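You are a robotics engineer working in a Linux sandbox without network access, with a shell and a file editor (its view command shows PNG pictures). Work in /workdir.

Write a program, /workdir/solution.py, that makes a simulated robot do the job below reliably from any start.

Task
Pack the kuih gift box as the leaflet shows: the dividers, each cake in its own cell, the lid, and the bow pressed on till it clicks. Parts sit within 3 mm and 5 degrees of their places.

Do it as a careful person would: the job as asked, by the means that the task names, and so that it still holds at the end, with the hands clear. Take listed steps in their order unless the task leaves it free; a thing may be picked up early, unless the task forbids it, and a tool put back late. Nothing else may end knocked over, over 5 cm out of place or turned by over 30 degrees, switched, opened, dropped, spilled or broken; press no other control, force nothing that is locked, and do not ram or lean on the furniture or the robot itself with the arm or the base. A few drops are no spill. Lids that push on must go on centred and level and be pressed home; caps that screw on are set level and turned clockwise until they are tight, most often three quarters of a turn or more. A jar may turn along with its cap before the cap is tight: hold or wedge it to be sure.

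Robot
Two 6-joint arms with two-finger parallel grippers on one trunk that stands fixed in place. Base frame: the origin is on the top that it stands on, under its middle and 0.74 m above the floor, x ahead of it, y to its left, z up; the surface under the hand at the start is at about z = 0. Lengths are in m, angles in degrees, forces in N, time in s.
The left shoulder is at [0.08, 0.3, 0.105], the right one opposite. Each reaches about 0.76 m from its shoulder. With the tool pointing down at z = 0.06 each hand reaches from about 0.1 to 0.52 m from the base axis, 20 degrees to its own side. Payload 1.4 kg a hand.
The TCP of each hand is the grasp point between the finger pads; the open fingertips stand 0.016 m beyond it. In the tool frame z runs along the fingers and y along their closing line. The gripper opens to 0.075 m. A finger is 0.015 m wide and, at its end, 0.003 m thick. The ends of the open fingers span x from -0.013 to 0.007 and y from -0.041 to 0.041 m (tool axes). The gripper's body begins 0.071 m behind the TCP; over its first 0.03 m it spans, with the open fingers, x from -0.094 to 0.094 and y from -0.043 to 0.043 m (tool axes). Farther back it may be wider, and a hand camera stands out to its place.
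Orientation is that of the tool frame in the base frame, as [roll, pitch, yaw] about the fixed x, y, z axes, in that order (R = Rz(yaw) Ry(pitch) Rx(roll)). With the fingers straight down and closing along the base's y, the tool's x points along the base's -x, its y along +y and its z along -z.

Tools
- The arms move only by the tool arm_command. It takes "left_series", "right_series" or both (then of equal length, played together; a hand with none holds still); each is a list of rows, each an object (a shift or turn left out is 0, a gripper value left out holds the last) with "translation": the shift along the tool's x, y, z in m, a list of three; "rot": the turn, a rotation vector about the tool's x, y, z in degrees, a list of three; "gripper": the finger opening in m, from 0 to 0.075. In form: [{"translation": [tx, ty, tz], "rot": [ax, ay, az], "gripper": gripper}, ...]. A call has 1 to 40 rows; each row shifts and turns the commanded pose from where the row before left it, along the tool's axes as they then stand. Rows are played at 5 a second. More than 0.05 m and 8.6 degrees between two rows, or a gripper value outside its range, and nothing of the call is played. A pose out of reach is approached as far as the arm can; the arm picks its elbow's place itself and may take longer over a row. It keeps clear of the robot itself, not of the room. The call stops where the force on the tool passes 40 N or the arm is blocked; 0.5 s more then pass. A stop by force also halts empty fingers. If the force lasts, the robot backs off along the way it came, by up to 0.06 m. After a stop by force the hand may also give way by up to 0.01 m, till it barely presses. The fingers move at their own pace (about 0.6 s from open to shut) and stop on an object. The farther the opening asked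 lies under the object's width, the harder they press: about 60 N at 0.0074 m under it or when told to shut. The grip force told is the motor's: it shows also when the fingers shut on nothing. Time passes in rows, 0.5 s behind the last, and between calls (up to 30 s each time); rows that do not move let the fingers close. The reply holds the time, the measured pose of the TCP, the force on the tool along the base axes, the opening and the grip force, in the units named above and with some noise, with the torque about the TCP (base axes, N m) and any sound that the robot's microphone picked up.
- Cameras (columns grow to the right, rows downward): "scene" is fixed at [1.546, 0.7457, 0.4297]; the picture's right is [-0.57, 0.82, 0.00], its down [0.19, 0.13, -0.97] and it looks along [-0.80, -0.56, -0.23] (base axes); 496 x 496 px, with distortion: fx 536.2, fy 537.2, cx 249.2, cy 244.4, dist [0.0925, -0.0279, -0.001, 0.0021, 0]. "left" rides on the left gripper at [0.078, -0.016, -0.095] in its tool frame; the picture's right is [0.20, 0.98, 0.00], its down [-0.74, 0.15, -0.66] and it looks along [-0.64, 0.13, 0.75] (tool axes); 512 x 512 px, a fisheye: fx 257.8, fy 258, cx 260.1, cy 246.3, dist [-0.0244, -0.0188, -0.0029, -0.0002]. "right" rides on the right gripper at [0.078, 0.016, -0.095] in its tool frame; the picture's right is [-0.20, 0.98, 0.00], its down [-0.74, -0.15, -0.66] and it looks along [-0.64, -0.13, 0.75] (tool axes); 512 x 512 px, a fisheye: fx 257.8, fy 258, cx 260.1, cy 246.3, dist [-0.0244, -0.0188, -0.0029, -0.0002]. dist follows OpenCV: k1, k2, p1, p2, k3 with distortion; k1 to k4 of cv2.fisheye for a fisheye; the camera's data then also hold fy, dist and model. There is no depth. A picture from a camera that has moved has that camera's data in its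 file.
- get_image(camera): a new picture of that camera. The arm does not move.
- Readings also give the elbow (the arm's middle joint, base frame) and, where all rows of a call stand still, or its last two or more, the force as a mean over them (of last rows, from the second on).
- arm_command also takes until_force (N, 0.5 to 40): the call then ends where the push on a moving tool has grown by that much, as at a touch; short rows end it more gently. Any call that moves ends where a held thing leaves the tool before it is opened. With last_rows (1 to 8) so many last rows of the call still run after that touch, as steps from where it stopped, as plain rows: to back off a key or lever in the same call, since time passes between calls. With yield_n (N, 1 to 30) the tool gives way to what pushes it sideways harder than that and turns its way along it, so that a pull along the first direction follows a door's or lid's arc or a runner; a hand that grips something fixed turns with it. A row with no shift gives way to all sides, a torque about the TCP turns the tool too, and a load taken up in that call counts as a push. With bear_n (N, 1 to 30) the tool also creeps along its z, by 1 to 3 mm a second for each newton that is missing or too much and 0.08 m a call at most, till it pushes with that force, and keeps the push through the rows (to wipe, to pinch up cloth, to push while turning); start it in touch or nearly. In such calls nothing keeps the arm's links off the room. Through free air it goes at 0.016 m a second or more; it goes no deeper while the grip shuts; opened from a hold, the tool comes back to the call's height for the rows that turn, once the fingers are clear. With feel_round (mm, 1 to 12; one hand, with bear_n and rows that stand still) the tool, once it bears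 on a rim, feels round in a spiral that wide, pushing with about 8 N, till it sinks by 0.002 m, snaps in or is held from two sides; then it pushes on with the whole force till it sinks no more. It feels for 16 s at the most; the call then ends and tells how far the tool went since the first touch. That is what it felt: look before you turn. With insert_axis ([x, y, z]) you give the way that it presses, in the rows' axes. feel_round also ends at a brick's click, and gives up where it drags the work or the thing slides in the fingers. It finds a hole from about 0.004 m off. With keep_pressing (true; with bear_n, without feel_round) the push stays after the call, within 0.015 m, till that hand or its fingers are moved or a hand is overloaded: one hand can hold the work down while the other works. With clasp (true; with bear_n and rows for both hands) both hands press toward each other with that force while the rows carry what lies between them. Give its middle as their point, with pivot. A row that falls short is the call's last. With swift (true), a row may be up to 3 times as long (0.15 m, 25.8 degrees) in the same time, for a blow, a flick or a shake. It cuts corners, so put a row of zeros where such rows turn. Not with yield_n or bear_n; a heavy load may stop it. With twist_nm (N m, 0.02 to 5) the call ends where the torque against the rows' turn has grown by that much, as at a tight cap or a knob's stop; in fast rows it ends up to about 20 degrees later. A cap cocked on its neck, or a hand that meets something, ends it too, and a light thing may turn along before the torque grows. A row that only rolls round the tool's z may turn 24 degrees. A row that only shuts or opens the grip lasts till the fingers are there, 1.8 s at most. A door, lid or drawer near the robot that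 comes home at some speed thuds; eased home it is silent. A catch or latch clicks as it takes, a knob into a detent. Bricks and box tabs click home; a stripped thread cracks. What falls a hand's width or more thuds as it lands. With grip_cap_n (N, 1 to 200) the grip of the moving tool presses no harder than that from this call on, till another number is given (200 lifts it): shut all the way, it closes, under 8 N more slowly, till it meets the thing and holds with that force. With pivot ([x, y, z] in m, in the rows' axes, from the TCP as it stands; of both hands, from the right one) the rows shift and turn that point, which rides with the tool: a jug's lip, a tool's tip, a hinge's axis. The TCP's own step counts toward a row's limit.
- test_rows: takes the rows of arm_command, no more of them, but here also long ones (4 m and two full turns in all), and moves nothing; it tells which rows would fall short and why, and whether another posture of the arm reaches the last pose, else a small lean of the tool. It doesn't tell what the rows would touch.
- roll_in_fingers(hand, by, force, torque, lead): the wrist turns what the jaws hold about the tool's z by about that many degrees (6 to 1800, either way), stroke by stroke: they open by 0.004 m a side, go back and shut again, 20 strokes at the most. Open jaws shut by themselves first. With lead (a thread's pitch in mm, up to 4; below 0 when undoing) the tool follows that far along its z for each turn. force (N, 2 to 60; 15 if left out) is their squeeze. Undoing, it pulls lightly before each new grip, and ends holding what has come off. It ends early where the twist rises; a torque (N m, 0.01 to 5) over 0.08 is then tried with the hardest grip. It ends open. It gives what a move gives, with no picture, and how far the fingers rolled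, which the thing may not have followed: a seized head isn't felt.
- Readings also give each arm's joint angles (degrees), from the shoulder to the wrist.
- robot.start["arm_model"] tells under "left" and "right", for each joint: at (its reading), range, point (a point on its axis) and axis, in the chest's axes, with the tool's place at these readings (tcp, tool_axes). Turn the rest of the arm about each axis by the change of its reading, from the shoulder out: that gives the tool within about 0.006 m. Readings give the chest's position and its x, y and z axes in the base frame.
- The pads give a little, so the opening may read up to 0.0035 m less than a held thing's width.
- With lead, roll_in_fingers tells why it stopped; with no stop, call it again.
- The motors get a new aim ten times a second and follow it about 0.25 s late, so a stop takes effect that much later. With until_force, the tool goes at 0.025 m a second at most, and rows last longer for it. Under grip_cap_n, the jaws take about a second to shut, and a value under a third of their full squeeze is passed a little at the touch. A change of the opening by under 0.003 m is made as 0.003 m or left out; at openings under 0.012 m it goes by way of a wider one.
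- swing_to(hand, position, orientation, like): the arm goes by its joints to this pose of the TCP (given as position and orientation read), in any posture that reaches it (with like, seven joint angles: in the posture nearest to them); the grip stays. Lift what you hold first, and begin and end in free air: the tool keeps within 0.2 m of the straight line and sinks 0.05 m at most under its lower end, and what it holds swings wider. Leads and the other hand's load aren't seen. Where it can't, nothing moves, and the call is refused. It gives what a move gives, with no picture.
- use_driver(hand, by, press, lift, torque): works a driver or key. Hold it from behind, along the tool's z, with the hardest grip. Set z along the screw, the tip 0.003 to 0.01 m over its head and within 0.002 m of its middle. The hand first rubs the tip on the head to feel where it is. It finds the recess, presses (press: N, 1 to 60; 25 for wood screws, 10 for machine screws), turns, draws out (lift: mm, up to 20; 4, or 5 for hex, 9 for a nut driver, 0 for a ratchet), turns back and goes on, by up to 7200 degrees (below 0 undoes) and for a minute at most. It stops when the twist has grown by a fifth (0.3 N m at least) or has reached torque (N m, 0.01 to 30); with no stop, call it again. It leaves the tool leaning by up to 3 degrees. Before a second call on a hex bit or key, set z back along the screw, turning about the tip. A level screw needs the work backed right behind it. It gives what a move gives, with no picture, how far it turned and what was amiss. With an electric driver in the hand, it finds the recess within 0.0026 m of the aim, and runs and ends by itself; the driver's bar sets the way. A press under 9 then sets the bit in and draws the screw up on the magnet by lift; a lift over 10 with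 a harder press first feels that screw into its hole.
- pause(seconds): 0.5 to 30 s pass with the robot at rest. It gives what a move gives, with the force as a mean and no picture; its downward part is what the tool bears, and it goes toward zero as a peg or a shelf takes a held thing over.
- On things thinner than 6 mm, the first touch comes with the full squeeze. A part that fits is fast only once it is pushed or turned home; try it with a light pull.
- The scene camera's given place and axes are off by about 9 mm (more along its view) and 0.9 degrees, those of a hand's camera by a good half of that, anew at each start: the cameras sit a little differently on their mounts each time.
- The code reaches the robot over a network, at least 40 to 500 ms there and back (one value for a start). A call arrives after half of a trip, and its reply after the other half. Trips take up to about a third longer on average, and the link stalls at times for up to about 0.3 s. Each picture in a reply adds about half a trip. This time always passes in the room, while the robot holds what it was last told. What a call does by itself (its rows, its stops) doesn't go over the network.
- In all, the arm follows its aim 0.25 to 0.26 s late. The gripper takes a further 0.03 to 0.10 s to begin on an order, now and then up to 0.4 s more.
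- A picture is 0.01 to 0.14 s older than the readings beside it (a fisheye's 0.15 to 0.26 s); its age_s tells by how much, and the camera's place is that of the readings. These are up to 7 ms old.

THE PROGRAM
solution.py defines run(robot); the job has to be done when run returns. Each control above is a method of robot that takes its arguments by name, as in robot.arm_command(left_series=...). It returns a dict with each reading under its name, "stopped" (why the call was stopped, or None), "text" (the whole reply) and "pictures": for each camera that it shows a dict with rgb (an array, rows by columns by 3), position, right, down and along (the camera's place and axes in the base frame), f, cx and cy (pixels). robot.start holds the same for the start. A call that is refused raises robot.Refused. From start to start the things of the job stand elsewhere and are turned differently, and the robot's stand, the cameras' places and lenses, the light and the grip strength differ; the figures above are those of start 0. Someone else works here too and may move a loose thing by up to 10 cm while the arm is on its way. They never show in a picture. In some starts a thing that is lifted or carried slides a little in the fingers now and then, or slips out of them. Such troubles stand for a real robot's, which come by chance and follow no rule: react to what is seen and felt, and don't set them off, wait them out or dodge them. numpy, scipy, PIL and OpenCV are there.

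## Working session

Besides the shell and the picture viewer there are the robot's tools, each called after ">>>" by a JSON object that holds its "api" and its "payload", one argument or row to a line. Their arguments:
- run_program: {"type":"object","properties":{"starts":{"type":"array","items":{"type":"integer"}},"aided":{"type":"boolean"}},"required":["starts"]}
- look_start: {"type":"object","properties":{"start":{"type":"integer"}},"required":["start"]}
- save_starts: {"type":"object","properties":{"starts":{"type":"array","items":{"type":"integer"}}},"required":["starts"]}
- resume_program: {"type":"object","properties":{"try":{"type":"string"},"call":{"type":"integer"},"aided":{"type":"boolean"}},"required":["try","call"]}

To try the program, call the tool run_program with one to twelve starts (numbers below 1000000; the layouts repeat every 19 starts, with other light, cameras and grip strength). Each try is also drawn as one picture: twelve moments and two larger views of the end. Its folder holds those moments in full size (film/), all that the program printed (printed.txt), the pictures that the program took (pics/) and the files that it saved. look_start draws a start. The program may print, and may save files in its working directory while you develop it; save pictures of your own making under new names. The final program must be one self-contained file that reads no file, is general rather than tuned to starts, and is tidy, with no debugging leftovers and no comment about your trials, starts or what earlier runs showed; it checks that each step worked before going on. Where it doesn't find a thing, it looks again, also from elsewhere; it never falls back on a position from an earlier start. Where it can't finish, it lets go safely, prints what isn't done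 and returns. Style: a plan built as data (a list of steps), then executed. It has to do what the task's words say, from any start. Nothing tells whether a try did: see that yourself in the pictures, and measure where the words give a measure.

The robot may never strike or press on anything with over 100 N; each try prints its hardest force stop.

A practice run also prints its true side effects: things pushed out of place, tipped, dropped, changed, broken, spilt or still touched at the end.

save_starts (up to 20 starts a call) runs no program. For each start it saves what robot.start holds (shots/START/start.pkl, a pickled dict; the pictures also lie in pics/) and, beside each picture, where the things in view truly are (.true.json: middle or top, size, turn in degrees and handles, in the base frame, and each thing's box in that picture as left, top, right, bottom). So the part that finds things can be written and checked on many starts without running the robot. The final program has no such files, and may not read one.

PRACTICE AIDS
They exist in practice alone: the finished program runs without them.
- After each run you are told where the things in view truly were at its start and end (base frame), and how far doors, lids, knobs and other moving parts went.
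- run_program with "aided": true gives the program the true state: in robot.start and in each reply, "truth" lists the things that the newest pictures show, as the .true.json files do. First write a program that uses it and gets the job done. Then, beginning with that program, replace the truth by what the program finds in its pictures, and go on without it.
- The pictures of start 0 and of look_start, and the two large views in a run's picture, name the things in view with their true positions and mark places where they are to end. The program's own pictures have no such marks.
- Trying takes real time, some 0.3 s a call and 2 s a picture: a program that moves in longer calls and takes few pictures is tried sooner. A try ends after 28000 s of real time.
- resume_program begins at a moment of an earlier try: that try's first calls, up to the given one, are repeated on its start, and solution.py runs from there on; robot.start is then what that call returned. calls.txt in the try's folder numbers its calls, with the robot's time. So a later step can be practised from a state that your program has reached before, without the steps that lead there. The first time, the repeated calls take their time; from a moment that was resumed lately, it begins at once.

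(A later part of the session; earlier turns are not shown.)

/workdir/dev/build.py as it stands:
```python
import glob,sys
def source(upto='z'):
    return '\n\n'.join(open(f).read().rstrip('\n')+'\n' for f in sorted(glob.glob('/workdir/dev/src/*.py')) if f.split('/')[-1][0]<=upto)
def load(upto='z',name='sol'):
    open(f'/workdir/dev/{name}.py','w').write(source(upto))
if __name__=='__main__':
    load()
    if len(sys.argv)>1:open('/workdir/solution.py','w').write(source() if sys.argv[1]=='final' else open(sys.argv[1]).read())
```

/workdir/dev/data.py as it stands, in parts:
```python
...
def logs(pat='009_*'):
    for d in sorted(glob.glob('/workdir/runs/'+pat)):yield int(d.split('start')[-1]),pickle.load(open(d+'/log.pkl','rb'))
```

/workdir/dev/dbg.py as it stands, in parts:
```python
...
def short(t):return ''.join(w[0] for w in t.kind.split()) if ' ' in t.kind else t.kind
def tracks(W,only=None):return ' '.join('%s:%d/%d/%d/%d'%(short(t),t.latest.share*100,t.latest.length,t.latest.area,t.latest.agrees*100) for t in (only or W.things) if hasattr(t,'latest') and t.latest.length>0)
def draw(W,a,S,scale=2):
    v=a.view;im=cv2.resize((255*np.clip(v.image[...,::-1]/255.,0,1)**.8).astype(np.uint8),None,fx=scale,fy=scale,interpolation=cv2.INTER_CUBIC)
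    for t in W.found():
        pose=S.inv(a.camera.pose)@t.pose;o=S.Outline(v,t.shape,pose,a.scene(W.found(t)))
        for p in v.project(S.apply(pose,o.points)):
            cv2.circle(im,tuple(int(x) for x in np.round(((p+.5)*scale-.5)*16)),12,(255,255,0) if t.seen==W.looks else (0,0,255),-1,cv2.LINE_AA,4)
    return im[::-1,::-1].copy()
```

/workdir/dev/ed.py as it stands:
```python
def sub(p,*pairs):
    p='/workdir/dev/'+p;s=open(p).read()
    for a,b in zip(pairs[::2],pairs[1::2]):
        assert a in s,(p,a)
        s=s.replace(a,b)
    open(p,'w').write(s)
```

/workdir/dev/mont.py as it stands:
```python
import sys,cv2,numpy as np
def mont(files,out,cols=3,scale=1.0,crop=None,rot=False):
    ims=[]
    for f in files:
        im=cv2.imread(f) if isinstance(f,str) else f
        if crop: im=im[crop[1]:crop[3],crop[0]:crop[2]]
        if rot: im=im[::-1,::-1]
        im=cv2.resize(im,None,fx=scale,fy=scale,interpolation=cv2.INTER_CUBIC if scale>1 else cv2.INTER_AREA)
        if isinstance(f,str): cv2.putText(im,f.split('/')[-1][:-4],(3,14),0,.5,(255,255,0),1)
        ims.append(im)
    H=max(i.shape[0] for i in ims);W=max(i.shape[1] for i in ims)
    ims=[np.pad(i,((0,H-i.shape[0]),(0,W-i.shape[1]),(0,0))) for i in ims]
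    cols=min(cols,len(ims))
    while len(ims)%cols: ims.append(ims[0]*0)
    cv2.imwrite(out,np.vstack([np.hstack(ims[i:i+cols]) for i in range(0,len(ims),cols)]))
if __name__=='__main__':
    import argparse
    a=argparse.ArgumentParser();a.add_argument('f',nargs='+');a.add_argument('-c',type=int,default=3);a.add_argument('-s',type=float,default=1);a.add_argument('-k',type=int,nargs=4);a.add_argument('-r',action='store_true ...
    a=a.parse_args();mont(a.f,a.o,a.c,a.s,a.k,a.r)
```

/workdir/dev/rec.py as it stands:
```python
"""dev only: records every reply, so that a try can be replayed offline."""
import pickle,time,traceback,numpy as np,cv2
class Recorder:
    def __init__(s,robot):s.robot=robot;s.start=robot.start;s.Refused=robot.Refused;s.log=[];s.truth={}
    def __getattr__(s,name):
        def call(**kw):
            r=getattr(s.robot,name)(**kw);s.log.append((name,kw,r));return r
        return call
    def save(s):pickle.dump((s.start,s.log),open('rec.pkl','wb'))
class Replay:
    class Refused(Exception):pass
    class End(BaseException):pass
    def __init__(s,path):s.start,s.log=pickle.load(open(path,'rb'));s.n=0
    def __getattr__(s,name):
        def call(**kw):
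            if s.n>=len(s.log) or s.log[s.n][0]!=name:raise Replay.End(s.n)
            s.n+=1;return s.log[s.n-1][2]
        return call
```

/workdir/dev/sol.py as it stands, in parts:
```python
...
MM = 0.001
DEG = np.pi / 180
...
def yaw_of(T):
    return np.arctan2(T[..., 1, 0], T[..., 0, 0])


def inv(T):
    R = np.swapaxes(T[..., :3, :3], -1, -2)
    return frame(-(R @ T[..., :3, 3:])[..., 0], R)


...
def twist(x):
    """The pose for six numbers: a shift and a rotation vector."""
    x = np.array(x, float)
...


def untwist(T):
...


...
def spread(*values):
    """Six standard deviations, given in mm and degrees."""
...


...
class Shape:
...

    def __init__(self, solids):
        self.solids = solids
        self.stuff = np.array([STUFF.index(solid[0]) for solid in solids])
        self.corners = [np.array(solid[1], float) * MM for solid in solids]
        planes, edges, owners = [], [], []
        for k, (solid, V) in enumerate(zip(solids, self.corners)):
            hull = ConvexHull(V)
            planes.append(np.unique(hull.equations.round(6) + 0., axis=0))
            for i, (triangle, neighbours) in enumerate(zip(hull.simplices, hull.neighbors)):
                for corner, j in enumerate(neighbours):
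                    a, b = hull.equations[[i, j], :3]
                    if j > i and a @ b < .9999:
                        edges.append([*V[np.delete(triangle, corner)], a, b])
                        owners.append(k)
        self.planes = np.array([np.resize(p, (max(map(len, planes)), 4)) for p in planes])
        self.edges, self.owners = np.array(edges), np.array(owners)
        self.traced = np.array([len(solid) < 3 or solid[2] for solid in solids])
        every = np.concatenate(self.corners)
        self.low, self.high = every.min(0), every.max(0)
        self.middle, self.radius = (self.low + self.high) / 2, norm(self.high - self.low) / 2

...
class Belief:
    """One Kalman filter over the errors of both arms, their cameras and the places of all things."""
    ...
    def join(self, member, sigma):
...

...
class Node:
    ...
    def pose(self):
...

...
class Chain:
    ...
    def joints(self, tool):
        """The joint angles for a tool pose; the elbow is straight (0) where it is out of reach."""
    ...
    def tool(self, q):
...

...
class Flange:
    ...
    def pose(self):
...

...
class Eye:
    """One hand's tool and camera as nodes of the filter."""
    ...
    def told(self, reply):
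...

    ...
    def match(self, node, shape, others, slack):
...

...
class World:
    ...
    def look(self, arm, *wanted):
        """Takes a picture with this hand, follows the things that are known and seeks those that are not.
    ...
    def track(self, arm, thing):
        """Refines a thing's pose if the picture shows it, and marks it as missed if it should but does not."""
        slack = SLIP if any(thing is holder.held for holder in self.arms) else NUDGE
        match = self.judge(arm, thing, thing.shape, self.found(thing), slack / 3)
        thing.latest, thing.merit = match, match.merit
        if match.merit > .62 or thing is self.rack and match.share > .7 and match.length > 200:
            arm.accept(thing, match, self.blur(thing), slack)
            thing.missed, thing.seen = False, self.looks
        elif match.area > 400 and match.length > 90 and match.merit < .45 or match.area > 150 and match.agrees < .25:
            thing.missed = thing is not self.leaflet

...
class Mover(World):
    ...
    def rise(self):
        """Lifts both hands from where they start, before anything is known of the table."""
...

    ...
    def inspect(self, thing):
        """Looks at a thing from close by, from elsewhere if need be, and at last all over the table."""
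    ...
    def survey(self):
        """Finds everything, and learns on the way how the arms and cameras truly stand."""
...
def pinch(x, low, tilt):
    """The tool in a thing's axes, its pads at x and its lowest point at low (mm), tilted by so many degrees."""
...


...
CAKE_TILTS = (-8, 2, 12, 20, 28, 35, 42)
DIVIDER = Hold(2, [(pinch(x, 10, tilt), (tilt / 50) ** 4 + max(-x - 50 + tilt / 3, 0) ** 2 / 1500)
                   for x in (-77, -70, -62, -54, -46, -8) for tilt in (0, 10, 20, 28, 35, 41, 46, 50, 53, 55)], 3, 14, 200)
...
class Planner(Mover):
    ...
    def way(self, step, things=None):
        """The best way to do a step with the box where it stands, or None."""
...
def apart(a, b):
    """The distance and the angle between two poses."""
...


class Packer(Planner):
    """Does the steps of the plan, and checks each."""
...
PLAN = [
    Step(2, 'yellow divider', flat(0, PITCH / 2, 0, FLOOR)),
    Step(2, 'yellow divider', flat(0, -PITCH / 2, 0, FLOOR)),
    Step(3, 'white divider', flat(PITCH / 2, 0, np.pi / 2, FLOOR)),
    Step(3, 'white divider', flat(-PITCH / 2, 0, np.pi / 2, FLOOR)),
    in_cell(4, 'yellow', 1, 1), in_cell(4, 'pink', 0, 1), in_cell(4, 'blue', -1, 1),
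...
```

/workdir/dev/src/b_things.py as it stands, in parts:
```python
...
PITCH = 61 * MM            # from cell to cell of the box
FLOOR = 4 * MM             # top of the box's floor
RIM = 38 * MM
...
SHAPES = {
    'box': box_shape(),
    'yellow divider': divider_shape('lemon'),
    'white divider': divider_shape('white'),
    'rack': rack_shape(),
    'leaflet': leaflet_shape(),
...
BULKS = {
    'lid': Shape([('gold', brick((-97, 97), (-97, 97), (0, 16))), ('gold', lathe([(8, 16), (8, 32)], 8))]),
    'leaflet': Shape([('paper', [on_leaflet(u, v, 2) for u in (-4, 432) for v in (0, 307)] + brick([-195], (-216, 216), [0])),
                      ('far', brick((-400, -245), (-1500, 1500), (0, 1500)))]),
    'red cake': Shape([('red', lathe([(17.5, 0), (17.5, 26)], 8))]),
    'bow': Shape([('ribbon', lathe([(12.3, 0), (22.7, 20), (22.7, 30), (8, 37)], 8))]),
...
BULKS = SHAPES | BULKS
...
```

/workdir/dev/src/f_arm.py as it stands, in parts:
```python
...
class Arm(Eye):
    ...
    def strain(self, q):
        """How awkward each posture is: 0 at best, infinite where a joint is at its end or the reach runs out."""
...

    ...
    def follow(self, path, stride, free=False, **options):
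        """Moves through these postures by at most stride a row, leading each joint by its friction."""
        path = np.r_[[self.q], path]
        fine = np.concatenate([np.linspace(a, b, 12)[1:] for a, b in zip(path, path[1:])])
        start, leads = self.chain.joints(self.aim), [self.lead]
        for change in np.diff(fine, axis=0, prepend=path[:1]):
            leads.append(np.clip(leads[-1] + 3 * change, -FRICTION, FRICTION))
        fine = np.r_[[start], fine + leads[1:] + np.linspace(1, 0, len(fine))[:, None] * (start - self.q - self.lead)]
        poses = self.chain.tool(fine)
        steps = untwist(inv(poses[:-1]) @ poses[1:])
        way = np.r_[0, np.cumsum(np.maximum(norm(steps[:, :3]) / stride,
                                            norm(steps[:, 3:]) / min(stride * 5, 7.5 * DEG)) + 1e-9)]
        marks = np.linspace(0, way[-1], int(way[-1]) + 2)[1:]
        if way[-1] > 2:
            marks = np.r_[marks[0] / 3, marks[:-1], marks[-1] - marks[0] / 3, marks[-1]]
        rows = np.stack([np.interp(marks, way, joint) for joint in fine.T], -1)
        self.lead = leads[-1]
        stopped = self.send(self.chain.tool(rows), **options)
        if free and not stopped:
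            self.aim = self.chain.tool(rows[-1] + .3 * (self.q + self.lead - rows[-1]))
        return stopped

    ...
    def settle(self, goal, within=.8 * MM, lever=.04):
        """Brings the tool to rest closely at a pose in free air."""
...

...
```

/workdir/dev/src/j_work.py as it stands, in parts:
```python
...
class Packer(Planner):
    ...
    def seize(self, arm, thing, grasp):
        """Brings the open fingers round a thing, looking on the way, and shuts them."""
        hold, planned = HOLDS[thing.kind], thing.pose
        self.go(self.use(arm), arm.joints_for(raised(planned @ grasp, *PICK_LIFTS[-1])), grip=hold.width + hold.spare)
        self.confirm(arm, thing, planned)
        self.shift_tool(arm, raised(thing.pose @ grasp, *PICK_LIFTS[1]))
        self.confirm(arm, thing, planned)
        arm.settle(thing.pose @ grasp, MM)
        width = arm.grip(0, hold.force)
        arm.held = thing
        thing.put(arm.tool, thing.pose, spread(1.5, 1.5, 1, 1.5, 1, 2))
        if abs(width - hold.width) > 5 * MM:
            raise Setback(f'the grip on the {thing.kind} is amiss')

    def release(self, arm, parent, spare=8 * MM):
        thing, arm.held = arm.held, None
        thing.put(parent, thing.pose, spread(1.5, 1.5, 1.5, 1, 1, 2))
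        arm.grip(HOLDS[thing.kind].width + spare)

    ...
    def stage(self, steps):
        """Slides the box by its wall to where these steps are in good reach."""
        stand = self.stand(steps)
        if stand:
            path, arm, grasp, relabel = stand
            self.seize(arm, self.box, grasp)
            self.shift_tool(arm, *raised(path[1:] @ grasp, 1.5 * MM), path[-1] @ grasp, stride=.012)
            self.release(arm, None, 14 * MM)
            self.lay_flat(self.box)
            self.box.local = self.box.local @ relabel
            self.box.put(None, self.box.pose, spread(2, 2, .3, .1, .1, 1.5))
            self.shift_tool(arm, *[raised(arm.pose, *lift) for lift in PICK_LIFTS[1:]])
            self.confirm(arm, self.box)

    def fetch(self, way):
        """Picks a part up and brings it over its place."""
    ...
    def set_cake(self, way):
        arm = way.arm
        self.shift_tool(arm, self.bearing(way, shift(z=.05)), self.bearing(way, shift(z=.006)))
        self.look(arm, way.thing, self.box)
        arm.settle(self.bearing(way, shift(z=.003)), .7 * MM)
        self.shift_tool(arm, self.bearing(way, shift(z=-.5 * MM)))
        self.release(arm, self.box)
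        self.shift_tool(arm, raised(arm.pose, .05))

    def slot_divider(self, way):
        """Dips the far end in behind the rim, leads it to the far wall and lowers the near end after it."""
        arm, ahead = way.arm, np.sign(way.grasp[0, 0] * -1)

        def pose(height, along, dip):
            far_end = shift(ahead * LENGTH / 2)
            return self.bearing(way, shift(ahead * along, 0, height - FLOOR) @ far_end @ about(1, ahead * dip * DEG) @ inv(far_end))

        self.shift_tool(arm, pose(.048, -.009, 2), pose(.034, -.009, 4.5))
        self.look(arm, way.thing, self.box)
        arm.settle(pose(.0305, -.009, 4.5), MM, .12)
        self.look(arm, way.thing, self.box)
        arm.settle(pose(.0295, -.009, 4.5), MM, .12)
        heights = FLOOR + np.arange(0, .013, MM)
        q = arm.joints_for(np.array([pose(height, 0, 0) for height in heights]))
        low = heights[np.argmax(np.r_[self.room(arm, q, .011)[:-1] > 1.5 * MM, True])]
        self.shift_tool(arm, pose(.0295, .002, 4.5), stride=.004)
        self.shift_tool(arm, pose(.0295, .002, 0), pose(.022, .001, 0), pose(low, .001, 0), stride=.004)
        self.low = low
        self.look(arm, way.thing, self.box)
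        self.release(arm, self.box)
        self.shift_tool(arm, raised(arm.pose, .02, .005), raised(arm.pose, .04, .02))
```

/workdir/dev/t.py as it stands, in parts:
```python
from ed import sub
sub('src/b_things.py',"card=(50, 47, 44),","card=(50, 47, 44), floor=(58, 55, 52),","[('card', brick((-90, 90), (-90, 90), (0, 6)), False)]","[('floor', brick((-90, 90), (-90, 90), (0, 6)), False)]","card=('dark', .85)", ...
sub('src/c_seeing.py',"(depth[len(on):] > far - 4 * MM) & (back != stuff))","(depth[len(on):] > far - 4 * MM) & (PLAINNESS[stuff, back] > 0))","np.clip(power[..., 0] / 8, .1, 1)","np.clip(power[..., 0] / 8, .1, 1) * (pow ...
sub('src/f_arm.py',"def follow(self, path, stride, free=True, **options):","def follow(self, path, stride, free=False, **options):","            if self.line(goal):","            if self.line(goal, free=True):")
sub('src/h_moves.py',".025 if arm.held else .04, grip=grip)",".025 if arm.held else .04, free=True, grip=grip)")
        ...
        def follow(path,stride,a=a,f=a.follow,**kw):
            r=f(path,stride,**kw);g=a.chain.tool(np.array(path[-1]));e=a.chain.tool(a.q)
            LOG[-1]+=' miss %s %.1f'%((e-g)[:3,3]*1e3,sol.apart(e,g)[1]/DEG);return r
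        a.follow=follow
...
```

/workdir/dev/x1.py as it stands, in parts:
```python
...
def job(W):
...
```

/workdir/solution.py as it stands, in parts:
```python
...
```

View /workdir/dev/v.png

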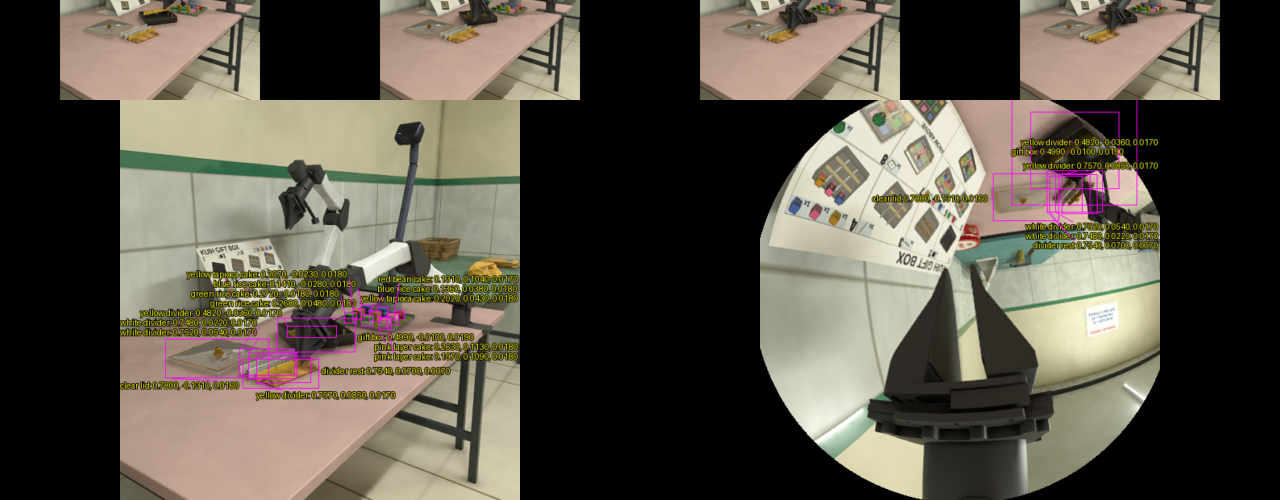

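```bash
cd /workdir/dev; python3 - <<'E'
import json,glob
print(json.dumps(json.load(open('../shots/0/pics/000_scene.true.json')))[:900])
for s in range(19):
    d={}
    for c in ('scene','left','right'):
        t=json.load(open(f'../shots/{s}/pics/000_{c}.true.json'))
        t=t if isinstance(t,list) else t.get('things',t)
        for x in t:d.setdefault(x['name'],x)
    print(s,[(k[:8],[round(v,2) for v in (x.get('middle') or x.get('top'))[:2]],x.get('turn')) for k,x in d.items() if any(w in k for w in ('box','lid','rest','leaf'))])
E
```

```text
{"time_s": 0.0, "things": [{"name": "gift box", "centre": [0.498, -0.01, 0.019], "size": [0.186, 0.186, 0.038], "yaw": 57.0, "tilt": 0, "foot_top_z": [0.0, 0.038], "box": [195, 270, 292, 313]}, {"name": "yellow divider", "centre": [0.761, 0.117, 0.017], "size": [0.179, 0.003, 0.022], "yaw": 171.0, "tilt": 0, "foot_top_z": [0.006, 0.028], "box": [180, 319, 248, 355]}, {"name": "yellow divider", "centre": [0.756, 0.085, 0.017], "size": [0.179, 0.003, 0.022], "yaw": 171.0, "tilt": 0, "foot_top_z": [0.006, 0.028], "box": [169, 315, 236, 350]}, {"name": "white divider", "centre": [0.751, 0.054, 0.017], "size": [0.179, 0.003, 0.022], "yaw": 171.0, "tilt": 0, "foot_top_z": [0.006, 0.028], "box": [159, 311, 226, 345]}, {"name": "white divider", "centre": [0.747, 0.022, 0.017], "size": [0.179, 0.003, 0.022], "yaw": 171.0, "tilt": 0, "foot_top_z": [0.006, 0.028], "box": [148, 307, 217, 341]}, {"naTraceback (most recent call last):
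  File "<stdin>", line 9, in <module>
TypeError: 'NoneType' object is not subscriptable
```

```bash
cd /workdir/dev; python3 - <<'E'
import json,glob
for s in range(19):
    d={}
    for c in ('scene','left','right'):
        t=json.load(open(f'../shots/{s}/pics/000_{c}.true.json'))['things']
        for x in t:d.setdefault(x['name'],x)
    print(s,[(k[:8],[round(v,2) for v in x['centre'][:2]],x.get('yaw')) for k,x in d.items() if any(w in k for w in ('box','lid','rest','leaf','tray'))])
print(d.keys())
E
```

```text
0 [('gift box', [0.5, -0.01], 57.0), ('clear li', [0.78, -0.13], -177.0)]
1 [('gift box', [0.29, 0.21], -133.0), ('clear li', [0.63, 0.26], -121.0)]
2 [('gift box', [0.32, -0.27], -40.0), ('clear li', [0.32, 0.09], 71.0)]
3 [('gift box', [0.5, 0.19], 25.0), ('clear li', [0.76, -0.15], 166.0)]
4 [('gift box', [0.51, 0.03], -16.0), ('clear li', [0.79, -0.15], -80.0)]
5 [('gift box', [0.45, 0.12], 80.0), ('clear li', [0.7, -0.2], 168.0)]
6 [('gift box', [0.56, -0.12], -177.0), ('clear li', [0.82, -0.21], -146.0)]
7 [('gift box', [0.34, 0.25], -55.0), ('clear li', [0.76, 0.37], 139.0)]
8 [('gift box', [0.32, 0.33], -128.0), ('clear li', [0.58, 0.26], -51.0)]
9 [('gift box', [0.56, 0.22], 70.0), ('clear li', [0.56, -0.04], -88.0)]
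10 [('gift box', [0.49, 0.15], -22.0), ('clear li', [0.75, -0.1], 89.0)]
11 [('gift box', [0.54, -0.0], -93.0), ('clear li', [0.81, -0.17], -173.0)]
12 [('gift box', [0.53, 0.14], 0.0), ('clear li', [0.71, -0.15], -73.0)]
13 [('gift box', [0.49, 0.07], -87.0), ('clear li', [0.76, -0.25], -174.0)]
14 [('gift box', [0.48, 0.01], -86.0), ('clear li', [0.8, -0.1], -169.0)]
15 [('gift box', [0.53, 0.06], 4.0), ('clear li', [0.73, -0.2], -21.0)]
16 [('gift box', [0.48, -0.06], -121.0), ('clear li', [0.33, 0.16], 117.0)]
17 [('gift box', [0.48, 0.04], 111.0), ('clear li', [0.77, -0.08], 175.0)]
18 [('gift box', [0.32, 0.23], -36.0), ('clear li', [0.74, 0.21], 37.0)]
dict_keys(['gift box', 'yellow divider', 'white divider', 'yellow tapioca cake', 'pink layer cake', 'blue rice cake', 'green rice cake', 'red bean cake', 'clear lid', 'ribbon bow'])
```

```bash
cd /workdir/dev; ls ../runs/011_start0/pics | head -30; python3 - <<'E'
import cv2,glob,numpy as np
fs=sorted(glob.glob('../runs/011_start0/pics/*left.png'))
print(len(fs))
import pickle
st,log=pickle.load(open('../runs/011_start0/rec.pkl','rb'))
P=[r['pictures'] for n,k,r in log if n=='get_image']
ims=[list(p.values())[0]['rgb'][::-1,::-1,::-1] for p in P]
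out=[]
for i in (1,6,12):
    im=(255*(ims[i]/255.)**.55).astype(np.uint8)
    out.append(im)
cv2.imwrite('v.png',np.hstack(out))
E
```

```text
000_left.json
000_left.png
000_right.json
000_right.png
000_scene.json
000_scene.png
005_left.json
005_left.png
007_left.json
007_left.png
010_left.json
010_left.png
012_left.json
012_left.png
015_left.json
015_left.png
018_right.json
018_right.png
021_right.json
021_right.png
023_right.json
023_right.png
026_right.json
026_right.png
030_left.json
030_left.png
032_left.json
032_left.png
037_left.json
037_left.png
16
```

View /workdir/dev/v.png

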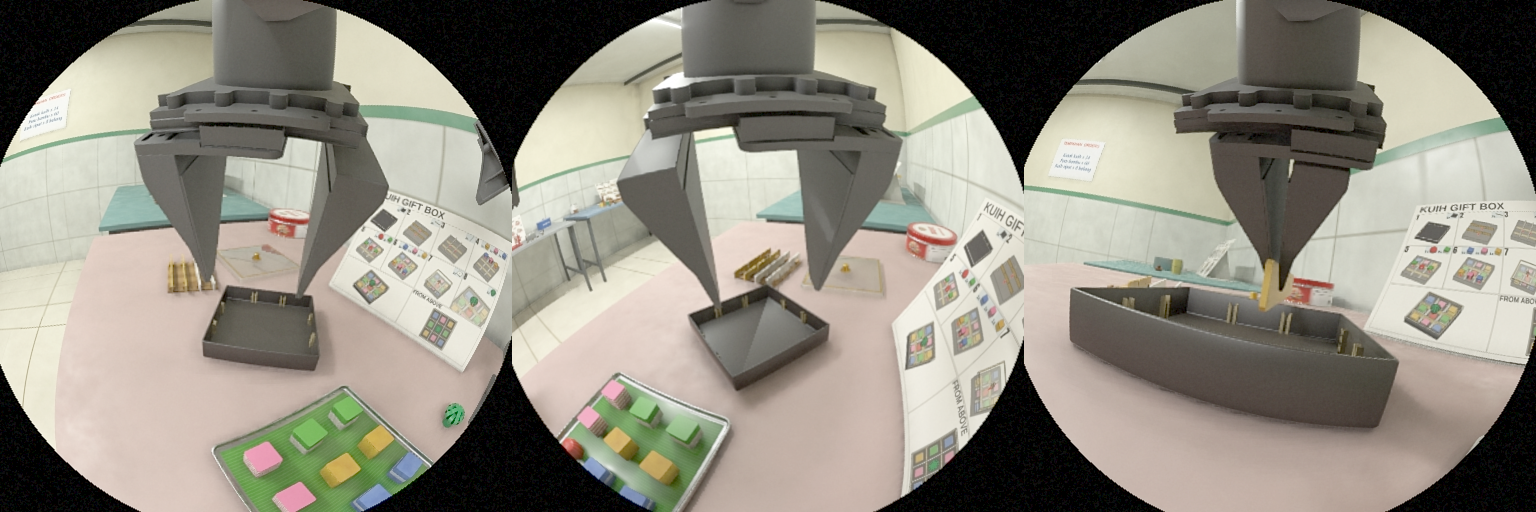

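```bash
cd /workdir/dev; cat ed.py; head -8 ../runs/011_start0/calls.txt | cut -c1-200; tail -3 ../runs/011_start0/calls.txt | cut -c1-200; python3 - <<'E'
import pickle
st,log=pickle.load(open('../runs/011_start0/rec.pkl','rb'))
print(len(log));print(log[-1][2]['text']);print(log[-1][2].keys())
E
```

```text
def sub(p,*pairs):
    p='/workdir/dev/'+p;s=open(p).read()
    for a,b in zip(pairs[::2],pairs[1::2]):
        assert a in s,(p,a)
        s=s.replace(a,b)
    open(p,'w').write(s)
1 2.4 s arm_command
2 4.8 s arm_command
3 5.6 s arm_command
4 5.6 s get_image
5 8.9 s arm_command
6 9.0 s get_image
7 12.7 s arm_command
8 12.8 s get_image
53 77.1 s arm_command
54 78.0 s arm_command
55 79.2 s arm_command
55
time: 79.2
left_position: [0.7025, 0.0973, 0.0217]
left_orientation: [-179.1, 50.6, 173.1]
left_ft_force: [0.1, -0.1, 0.3]
left_mean force: [2.57, -1.35, 0.25]
left_torque: [0.0, -0.02, 0.02]
left_width: 0.0128
left_grip_force: 60.1
left_joint angles: [19.1, 68.7, 0.0, 33.3, 28.0, 98.5, 7.8]
left_elbow: [0.3109, 0.2131, 0.201]
right_position: [0.2587, -0.3019, 0.3204]
right_orientation: [-179.8, 45.0, 179.4]
right_ft_force: [0.2, -0.3, 0.3]
right_mean force: [0.32, 0.28, 0.25]
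right_torque: [0.01, 0.0, -0.05]
right_width: 0.015
right_grip_force: 0.0
right_joint angles: [-0.2, -29.5, 0.0, 85.6, 78.9, 90.5, 0.3]
right_elbow: [-0.05, -0.2999, 0.3351]
left joints allow a turn about the tool's z of: [120.0, -110.0]
chest position: [-0.0001, 0.0002, 0.105]
chest axes: [[1.0, 0.0, 0.0], [0.0, 1.0, 0.0], [0.0, 0.0, 1.0]]
dict_keys(['stopped', 'text', 'time', 'left_position', 'left_orientation', 'left_ft_force', 'left_mean force', 'left_torque', 'left_width', 'left_grip_force', 'left_joint angles', 'left_elbow', 'right_position', 'right_orientation', 'right_ft_force', 'right_mean force', 'right_torque', 'right_width', 'right_grip_force', 'right_joint angles', 'right_elbow', "left joints allow a turn about the tool's z of", 'chest position', 'chest axes', 'pictures'])
```

```bash
cd /workdir/dev; cat > harness.py <<'E'
"""dev: runs a function on a Packer with logging, drawn pictures, checkpoints and a recording."""
import sys,os,time,traceback,pickle,copy;sys.path.insert(0,'/workdir/dev')
import sol,dbg,cv2,numpy as np
from sol import *
from rec import Recorder,Replay
np.set_printoptions(precision=1,suppress=True,linewidth=200)
U=spread(1,1,1,1,1,1)
LOG=[];CFG=dict(out='.',draw=True,base=0)
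def log(*a):LOG.append(' '.join(str(x) for x in a))
def say(*a):log(*a);print(*a)
def calls(R):return CFG['base']+(len(R.log) if isinstance(R,Recorder) else R.n)
def patch(cls,name):
    def deco(f):
        old=getattr(cls,name);old=getattr(old,'orig',old)
        def new(s,*a,**k):return f(old,s,*a,**k)
        new.orig=old;setattr(cls,name,new)
    return deco
@patch(World,'look')
def _(f,W,arm,*wanted):
    r=f(W,arm,*wanted)
    log('look',W.looks,arm.side,dbg.tracks(W,wanted) if wanted else '','MISSED '+','.join(dbg.short(t) for t in W.things if t.missed) if any(t.missed for t in W.things) else '', 'inhand %s'%(untwist(arm.held.local)/U) if arm.held else '')
    if CFG['draw']:cv2.imwrite(f"{CFG['out']}/L{W.looks:03d}.jpg",dbg.draw(W,arm,sol),[1,88])
    return r
@patch(World,'judge')
def _(f,W,arm,node,*a):
    m=f(W,arm,node,*a);node.latest=dbg.Brief(m);return m
@patch(Arm,'send')
def _(f,a,poses,grip=None,**kw):
    try:r=f(a,poses,grip,**kw);return r
    except Exception as e:r=repr(e);raise
    finally:
        if 'r' in locals():
            e=a.told(a.reply)
            ex=[x for x in a.reply['text'].split('\n') if not x.startswith(('left','right','time','chest'))]
            log(' ',calls(a.robot),'t%.0f'%a.reply['time'],a.side[0],len(poses),'p',a.pose[:3,3]*1e3,'lag',(poses[-1]-e)[:3,3]*1e3,'F',a.force,'w%.1f g%.1f'%(a.opening*1e3,a.reply[a.side+'_grip_force']),r or '',' '.join(ex)[:200])
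@patch(Arm,'follow')
def _(f,a,path,stride,**kw):
    r=f(a,path,stride,**kw);g=a.chain.tool(np.array(path[-1]));e=a.chain.tool(a.q)
    LOG[-1]+=' miss %s %.1f'%((e-g)[:3,3]*1e3,sol.apart(e,g)[1]/DEG);return r
@patch(Setback,'__init__')
def _(f,e,*a):
    f(e,*a);log('SETBACK',*a)
class P(pickle.Pickler):
    def persistent_id(s,o):
        if isinstance(o,(Recorder,Replay)):return 'robot'
        if isinstance(o,(View,Match)):return 'none'
        if isinstance(o,Shape):return 'none'
        if isinstance(o,Step):return PLAN.index(o) if o in PLAN else None
        if isinstance(o,dict) and 'pictures' in o:return 'reply'
def ck(W,name):
    log('CK',name,calls(W.robot))
    with open(f"{CFG['out']}/ck_{name}.pkl",'wb') as f:P(f).dump((calls(W.robot),W))
def load(path,R):
    class Un(pickle.Unpickler):
        def persistent_load(s,i):return PLAN[i] if isinstance(i,int) else dict(robot=R,none=None,reply=R.start)[i]
    CFG['base'],W=Un(open(path,'rb')).load()
    for t in W.things:t.shape,t.bulk=SHAPES[t.kind],BULKS[t.kind]
    return W
def main(robot,job,out='.',resume=None):
    CFG.update(out=out,base=0);LOG.clear()
    R=robot if isinstance(robot,Replay) else Recorder(robot);W=load('/workdir/runs/'+resume,R) if resume else Packer(R);t0=time.time()
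    try:job(W)
    except Replay.End as e:print('replay ends at',e)
    except Exception:
        print(traceback.format_exc()[-500:])
    print('real %.0fs cpu %.0fs looks %d calls %d'%(time.time()-t0,time.process_time(),W.looks,calls(R)))
    open(out+'/log.txt','w').write('\n'.join(LOG)+'\n')
    if R is not robot:R.save();ck(W,'end')
    return W
def err(W,way):return untwist(inv(W.box.pose@way.place)@way.thing.pose)/U
E
cat >> dbg.py <<'E'
class Brief:
    def __init__(s,m):s.share,s.length,s.area,s.agrees=m.share,m.length,m.area,m.agrees
E
python3 - <<'E'
from ed import sub
sub('src/g_world.py',"thing.latest, thing.merit = match, match.merit","thing.merit = match.merit")
sub('src/b_things.py',"FLOOR = 4 * MM ","FLOOR = 6 * MM ")
sub('src/i_ways.py',"pinch(x, 10, tilt)","pinch(x, 12.5, tilt)")
E
python3 build.py; cat > stiff.py <<'E'
from harness import *
import glob
X=[];Y=[]
for f in sorted(glob.glob('../runs/*/rec.pkl')):
    st,lg=pickle.load(open(f,'rb'))
    B=Belief();arms={s:Eye(B,s,st) for s in('left','right')}
    aim={s:arms[s].told(st) for s in arms};prev={s:None for s in arms}
    for n,k,r in lg:
        if n!='arm_command':continue
        for s,a in arms.items():
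            rows=k.get(s+'_series')
            if not rows:continue
            for row in rows:aim[s]=aim[s]@twist(np.r_[row.get('translation',[0,0,0]),np.array(row.get('rot',[0,0,0]))*DEG])
            T=a.told(r);q=a.chain.joints(T)
            if r['stopped']:aim[s]=T;prev[s]=None;continue
            poses=a.chain.tool(q+1e-6*np.eye(7,6,-1))
            J=np.c_[(poses[1:,:3,3]-poses[0,:3,3]),untwist(poses[1:]@inv(poses[0]))[:,3:]]/1e-6
            tau=J@np.r_[r[s+'_ft_force'],r[s+'_torque']];lag=a.chain.joints(aim[s])-q
            if prev[s] is not None:X.append(lag-prev[s][0]);Y.append(tau-prev[s][1])
            prev[s]=(lag,tau)
X=np.array(X)/DEG;Y=np.array(Y);print(len(X))
np.set_printoptions(precision=3)
for j in range(6):
    ok=abs(X[:,j])<1.5;k=(X[ok,j]@Y[ok,j])/(X[ok,j]@X[ok,j]);print(j,'Nm/deg',round(k,3),'corr',np.corrcoef(X[ok,j],Y[ok,j])[0,1].round(2),'sd',X[ok,j].std().round(2),Y[ok,j].std().round(2))
E
python3 stiff.py
```

```text
53
0 Nm/deg -0.507 corr -0.38 sd 0.29 0.39
1 Nm/deg 0.483 corr 0.26 sd 0.44 0.82
2 Nm/deg -1.747 corr -0.46 sd 0.44 1.66
3 Nm/deg 0.807 corr 0.28 sd 0.46 1.33
4 Nm/deg 0.099 corr 0.18 sd 0.41 0.22
5 Nm/deg -0.152 corr -0.43 sd 0.35 0.12
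```

```bash
cd /workdir/dev; python3 - <<'E'
from ed import sub
sub('src/f_arm.py',"""        self.lead = leads[-1]
        stopped""","""        rows = np.r_[rows, rows[-1:].repeat(2 * free, 0)]
        self.lead = leads[-1]
        stopped""")
sub('src/j_work.py',"arm.settle(thing.pose @ grasp, MM)","arm.settle(thing.pose @ grasp, MM * (1 + arm.strain(arm.q)))",
"""    def release(self, arm, parent, spare=8 * MM):
        thing, arm.held = arm.held, None
        thing.put(parent, thing.pose, spread(1.5, 1.5, 1.5, 1, 1, 2))
""","""    def release(self, arm, parent, spare=8 * MM):
        thing, arm.held = arm.held, None
        thing.put(parent, thing.pose, spread(1.5, 1.5, 1.5, 1, 1, 2))
""",
"""        self.low = low
        self.look(arm, way.thing, self.box)
        self.release(arm, self.box)
""","""        self.release(arm, self.box)
        way.thing.put(self.box, self.box.pose @ way.place, spread(.5, 1.5, 3, 3, 1.5, .7))
""",
"""            path, arm, grasp, relabel = stand
            self.seize""","""            path, arm, grasp, relabel = stand
            if (np.array(apart(path[0], path[-1])) < (.02, 2 * DEG)).all():
                return self.box.put(None, self.box.pose @ relabel, spread(1, 1, .3, .1, .1, .5))
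            self.seize""")
E
cat > x1.py <<'E'
import sys;sys.path.insert(0,'/workdir/dev')
from harness import *
def job(W):
    W.rise();W.survey();ck(W,'s')
    W.stage(PLAN[:4]);say('staged',W.box.pose[:2,3]*1e3,yaw_of(W.box.pose)/DEG)
    for k,step in enumerate(PLAN[:13]):
        ck(W,k)
        if k==4:W.stage(PLAN[4:13]);say('staged',W.box.pose[:2,3]*1e3,yaw_of(W.box.pose)/DEG)
        way=W.way(step);log('STEP',k,step.kind,way.arm.side,way.cost,untwist(way.grasp)/U)
        W.fetch(way)
        (W.slot_divider if k<4 else W.set_cake)(way);W.packed[step]=way.thing
        W.look(way.arm,way.thing,W.box);e=err(W,way)
        if k<4:W.inspect(way.thing)
        say(k,step.kind,'%.1f'%way.cost,e,err(W,way))
    ck(W,13)
def run(robot):main(robot,job)
E
python3 build.py x1.py
```

```text
(no output)
```

>>> {"api": "run_program", "payload": {
  "starts": [0]
}}

```text
start 0: the program ran to its end; ended at 114 s after 67 calls; force stops 0; side effects: none; picture: runs/012_start0/film.png
truly, at the start (base frame, m): gift box middle [0.498, -0.01, 0.019], turned 57.0 degrees; yellow divider middle [0.761, 0.117, 0.017], turned 171.0 degrees; yellow divider middle [0.756, 0.085, 0.017], turned 171.0 degrees; white divider middle [0.751, 0.054, 0.017], turned 171.0 degrees; white divider middle [0.747, 0.022, 0.017], turned 171.0 degrees; yellow tapioca cake middle [0.202, 0.043, 0.018], turned 179.0 degrees; pink layer cake middle [0.263, 0.113, 0.018], turned -174.0 degrees; blue rice cake middle [0.136, 0.038, 0.018], turned -178.0 degrees; green rice cake middle [0.268, 0.048, 0.018], turned -171.0 degrees; red bean cake middle [0.131, 0.104, 0.017], turned -175.0 degrees; green rice cake middle [0.272, -0.018, 0.018], turned -179.0 degrees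; blue rice cake middle [0.141, -0.028, 0.018], turned -172.0 degrees; pink layer cake middle [0.197, 0.109, 0.018], turned -176.0 degrees; yellow tapioca cake middle [0.207, -0.023, 0.018], turned -180.0 degrees; clear lid middle [0.78, -0.131, 0.016], turned -177.0 degrees; ribbon bow middle [0.137, -0.168, 0.018], turned -165.0 degrees
truly, at the end (base frame, m): gift box middle [0.498, -0.015, 0.019], turned 101.0 degrees; yellow divider middle [0.505, -0.045, 0.017], turned -169.0 degrees; yellow divider middle [0.756, 0.086, 0.017], turned 171.0 degrees; white divider middle [0.751, 0.054, 0.017], turned 171.0 degrees; white divider middle [0.746, 0.022, 0.017], turned 171.0 degrees; yellow tapioca cake middle [0.202, 0.043, 0.018], turned 179.0 degrees; pink layer cake middle [0.263, 0.113, 0.018], turned -174.0 degrees; blue rice cake middle [0.136, 0.038, 0.018], turned -178.0 degrees; green rice cake middle [0.268, 0.048, 0.018], turned -171.0 degrees; red bean cake middle [0.131, 0.104, 0.017], turned -175.0 degrees; green rice cake middle [0.272, -0.018, 0.018], turned -179.0 degrees; blue rice cake middle [0.141, -0.028, 0.018], turned -172.0 degrees; pink layer cake middle [0.197, 0.109, 0.018], turned -176.0 degrees; yellow tapioca cake middle [0.207, -0.023, 0.018], turned -180.0 degrees; clear lid middle [0.78, -0.131, 0.016], turned -177.0 degrees; ribbon bow middle [0.137, -0.168, 0.018], turned -165.0 degrees
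staged [507.9 -10.9] -169.40971195207305
0 yellow divider 2.5 [ 0.  -0.6  0.6  0.7  0.3  0.3] [0.  0.  2.3 0.6 0.6 0.2]
Traceback (most recent call last):
  File "/workdir/dev/harness.py", line 62, in main
    try:job(W)
        ~~~^^^
  File "solution.py", line 9, in job
    way=W.way(step);log('STEP',k,step.kind,way.arm.side,way.cost,untwist(way.grasp)/U)
                                           ^^^^^^^
AttributeError: 'NoneType' object has no attribute 'arm'

real 124s cpu 17s looks 20 calls 67
```

```bash
cd /workdir/dev; R=../runs/012_start0; tail -n +23 $R/log.txt | cut -c1-170; python3 mont.py $R/L018.jpg $R/L019.jpg $R/L020.jpg -c 3 -s 0.5
```

```text
CK s 22
  23 t43 r 16 p [423.1  28.8  90.7] lag [ 0.4  0.4 -0.8] F [ 0.2 -1.   0.3] w21.1 g0.1   miss [-0.6  1.7 -1.1] 0.2
look 10 right box:57/1220/13512/138 MISSED pc,wd 
  25 t46 r 7 p [428.2  38.1  52.7] lag [-0.4 -0.7 -3.3] F [6.1 4.9 2.2] w21.1 g0.1   miss [-0.2  1.2 -0.1] 0.2
look 11 right box:50/1110/16553/134 MISSED pc,wd 
  27 t49 r 4 p [428.4  38.5  37. ] lag [ 0.7 -0.7 -2.3] F [-0.7 -0.4  0.2] w21.1 g0.0   miss [-0.1 -0.3 -1.1] 0.2
  28 t50 r 3 p [428.6  38.6  35.5] lag [ 1.2 -0.8  3.1] F [1.2 0.3 0.6] w21.1 g0.1   miss [-0.3  0.3 -2.6] 0.2
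  29 t51 r 3 p [428.5  37.8  36.5] lag [ 1.6 -0.6  5. ] F [ 0.8  0.3 -0.2] w21.1 g0.0   miss [-0.6 -0.2 -1.6] 0.2
  30 t52 r 3 p [428.1  37.   37.1] lag [ 2.  -0.4  1.7] F [-0.1  0.  -0.7] w21.1 g0.0   miss [-1. -1. -1.] 0.4
  31 t54 r 3 p [430.7  37.9  40. ] lag [ 0.7 -0.2 -1. ] F [-7.1 -6.2 -2.4] w21.1 g0.1   miss [0.9 0.6 1.9] 0.3
  32 t56 r 2 p [430.7  39.3  41.6] lag [ 1.2 -1.6 -2.1] F [-0.3  0.2  0.6] w2.9 g30.3  
  33 t60 r 16 p [415.8 -30.2  40.6] lag [-2.6 -0.1 -4.9] F [-3.  -0.6  0.8] w2.9 g30.6   miss [ 2.8 -0.3  2. ] 1.7
  34 t61 r 2 p [415.4 -29.9  40.1] lag [-2.2 -0.4 -4.4] F [-2.  -0.3  0.5] w17.0 g0.1  
  35 t63 r 9 p [416.9 -40.5  92.4] lag [ 1.1 -1.   4.4] F [ 0.2  0.3 -0.3] w17.0 g0.2   miss [-0.9  0.5 -1.2] 0.3
look 12 right box:54/1235/13286/127 MISSED wd 
staged [507.9 -10.9] -169.40971195207305
CK 0 36
STEP 0 yellow divider left 2.4953234591995486 [  60.    -0.    26.5 -161.1    0.    80.3]
  37 t69 r 20 p [ 258.8 -334.9  326.9] lag [-2.7 -0.5 -1.9] F [ 1.1 -0.2  1.1] w17.0 g0.1   miss [ 0.5 -0.2  1.8] 0.3
  38 t73 l 19 p [689.8 132.2  76.7] lag [ 0.3 -2.9 -1.4] F [-12.7   3.8  -2.1] w16.6 g0.0   miss [ 0.2  1.6 -0.9] 0.3
look 13 left yd:83/110/837/108  
  40 t76 l 6 p [705.7 128.1  45.2] lag [ 1.5 -0.5 -2.3] F [-2.8  0.3  0.6] w16.6 g0.0   miss [-1.8  1.8 -1.3] 0.7
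look 14 left yd:83/102/1058/109  
  42 t77 l 4 p [711.  129.2  34.1] lag [-0.7 -0.1 -5.8] F [-0.9 -0.1  1.4] w16.6 g0.1   miss [0.7 1.2 1.4] 0.3
  43 t79 l 3 p [711.3 128.9  34.1] lag [-0.2 -0.8  2.3] F [0.  0.1 1. ] w16.6 g0.0   miss [ 0.6 -0.4  1.3] 0.2
  44 t80 l 3 p [710.9 128.   33.7] lag [-0.4 -2.1  2.7] F [ 1.  -0.3  0.5] w16.6 g0.0   miss [ 0.5 -0.4  0.9] 0.2
  45 t81 l 2 p [710.6 127.8  33.7] lag [-0.  -2.2  3. ] F [ 1.9 -0.4  0.6] w1.9 g60.3  
  46 t83 l 9 p [688.7 132.6  73.2] lag [-0.4 -2.3  8.4] F [-4.7  1.7 -1.8] w1.9 g59.4   miss [ 0.3  1.2 -5.2] 0.3
look 15 left yd:87/110/770/103 MISSED box,lid inhand [-14.1   0.7  64.  160.8   0.  -80.1]
  48 t88 l 17 p [454.6 -49.3 119. ] lag [-0.9 -2.3  6.4] F [-0.3  1.2 -1.1] w1.9 g60.0   miss [-0.4  2.7 -4.1] 0.7
  49 t90 l 4 p [455.4 -51.   84.3] lag [-1.  -1.6 -4.2] F [ 0.4 -0.1  1.2] w1.9 g59.8   miss [0.5 1.  1. ] 0.3
look 16 left yd:84/108/795/104 box:78/1050/28442/136 MISSED lid inhand [-14.2   0.7  64.  160.7   0.2 -80.1]
  51 t92 l 5 p [445.  -56.4  72.3] lag [ 1.3  0.7 -2.3] F [ 2.7 -4.3  0.8] w1.9 g60.1   miss [-1.1  0.  -0.5] 0.3
look 17 left yd:65/110/786/108 box:86/860/24446/137 MISSED lid inhand [-14.1   0.7  64.  160.7   0.2 -80.1]
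  53 t94 l 3 p [445.4 -57.5  70.7] lag [ 1.   0.5 -3.9] F [0.  0.2 1.3] w1.9 g60.2   miss [-0.1 -0.6  1.4] 0.2
  54 t95 l 3 p [446.4 -54.7  67.6] lag [ 0.6 -0.6 -2.1] F [ 0.  -0.3  1.3] w1.9 g60.0   miss [-0.2  1.  -1.7] 0.2
  55 t96 l 3 p [446.2 -54.5  67.1] lag [ 0.  -0.9 -0.7] F [-1.7  2.  -1.6] w1.9 g60.0   miss [-0.9  0.6 -2.2] 0.4
  56 t97 l 3 p [446.2 -55.1  68.6] lag [-0.4 -1.1 -1.9] F [-1.6  1.1 -0.1] w1.9 g60.2   miss [-0.8  0.3 -0.7] 0.3
  57 t98 l 3 p [446.3 -56.   69. ] lag [-0.9 -0.6 -2.3] F [-1.4  2.5 -0.8] w1.9 g60.4   miss [-0.3 -0.2 -0.3] 0.2
look 18 left yd:62/110/777/108 box:78/1025/25307/138 MISSED lid inhand [-14.1   0.7  64.  160.7   0.1 -80. ]
  59 t100 l 3 p [446.5 -56.6  69. ] lag [-1.3 -0.8 -3.2] F [-0.4  2.1  0.3] w1.9 g60.1   miss [ 0.3 -0.5  0.7] 0.4
  60 t101 l 3 p [446.2 -56.4  68.5] lag [-1.4 -1.2 -2.9] F [-0.5  1.5  0. ] w1.9 g59.8   miss [ 0.2 -0.1  0.2] 0.1
  61 t103 l 6 p [456.2 -54.1  67.9] lag [ 1.1 -0.8 -2. ] F [-0.4 -3.   0.8] w1.9 g59.9   miss [ 0.1  0.6 -0.4] 0.3
  62 t107 l 15 p [454.9 -54.6  35.4] lag [-1.2  0.8 -5.3] F [-0.2 -1.5  1.2] w1.9 g59.9   miss [ 0.5 -1.1  2.1] 0.5
  63 t108 l 2 p [454.9 -54.6  35.5] lag [-1.3  0.7 -5.4] F [-0.5 -0.5  1. ] w10.9 g0.1  
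  64 t110 l 9 p [439.  -57.   85.7] lag [-0.3 -1.1  5.5] F [ 3.2 -6.9 -0.2] w10.9 g0.1   miss [-0.2  0.5 -1.7] 0.2
look 19 left yd:63/108/398/106 box:84/845/23517/138 MISSED lid 
  66 t114 l 10 p [500.5 -19.7 105.3] lag [ 0.5  0.1 -1.9] F [-1.4  1.4 -0.7] w10.9 g0.1   miss [-0.4  0.8 -0.9] 0.3
look 20 left yd:89/358/3317/110  
0 yellow divider 2.5 [ 0.  -0.6  0.6  0.7  0.3  0.3] [0.  0.  2.3 0.6 0.6 0.2]
CK 1 67
```

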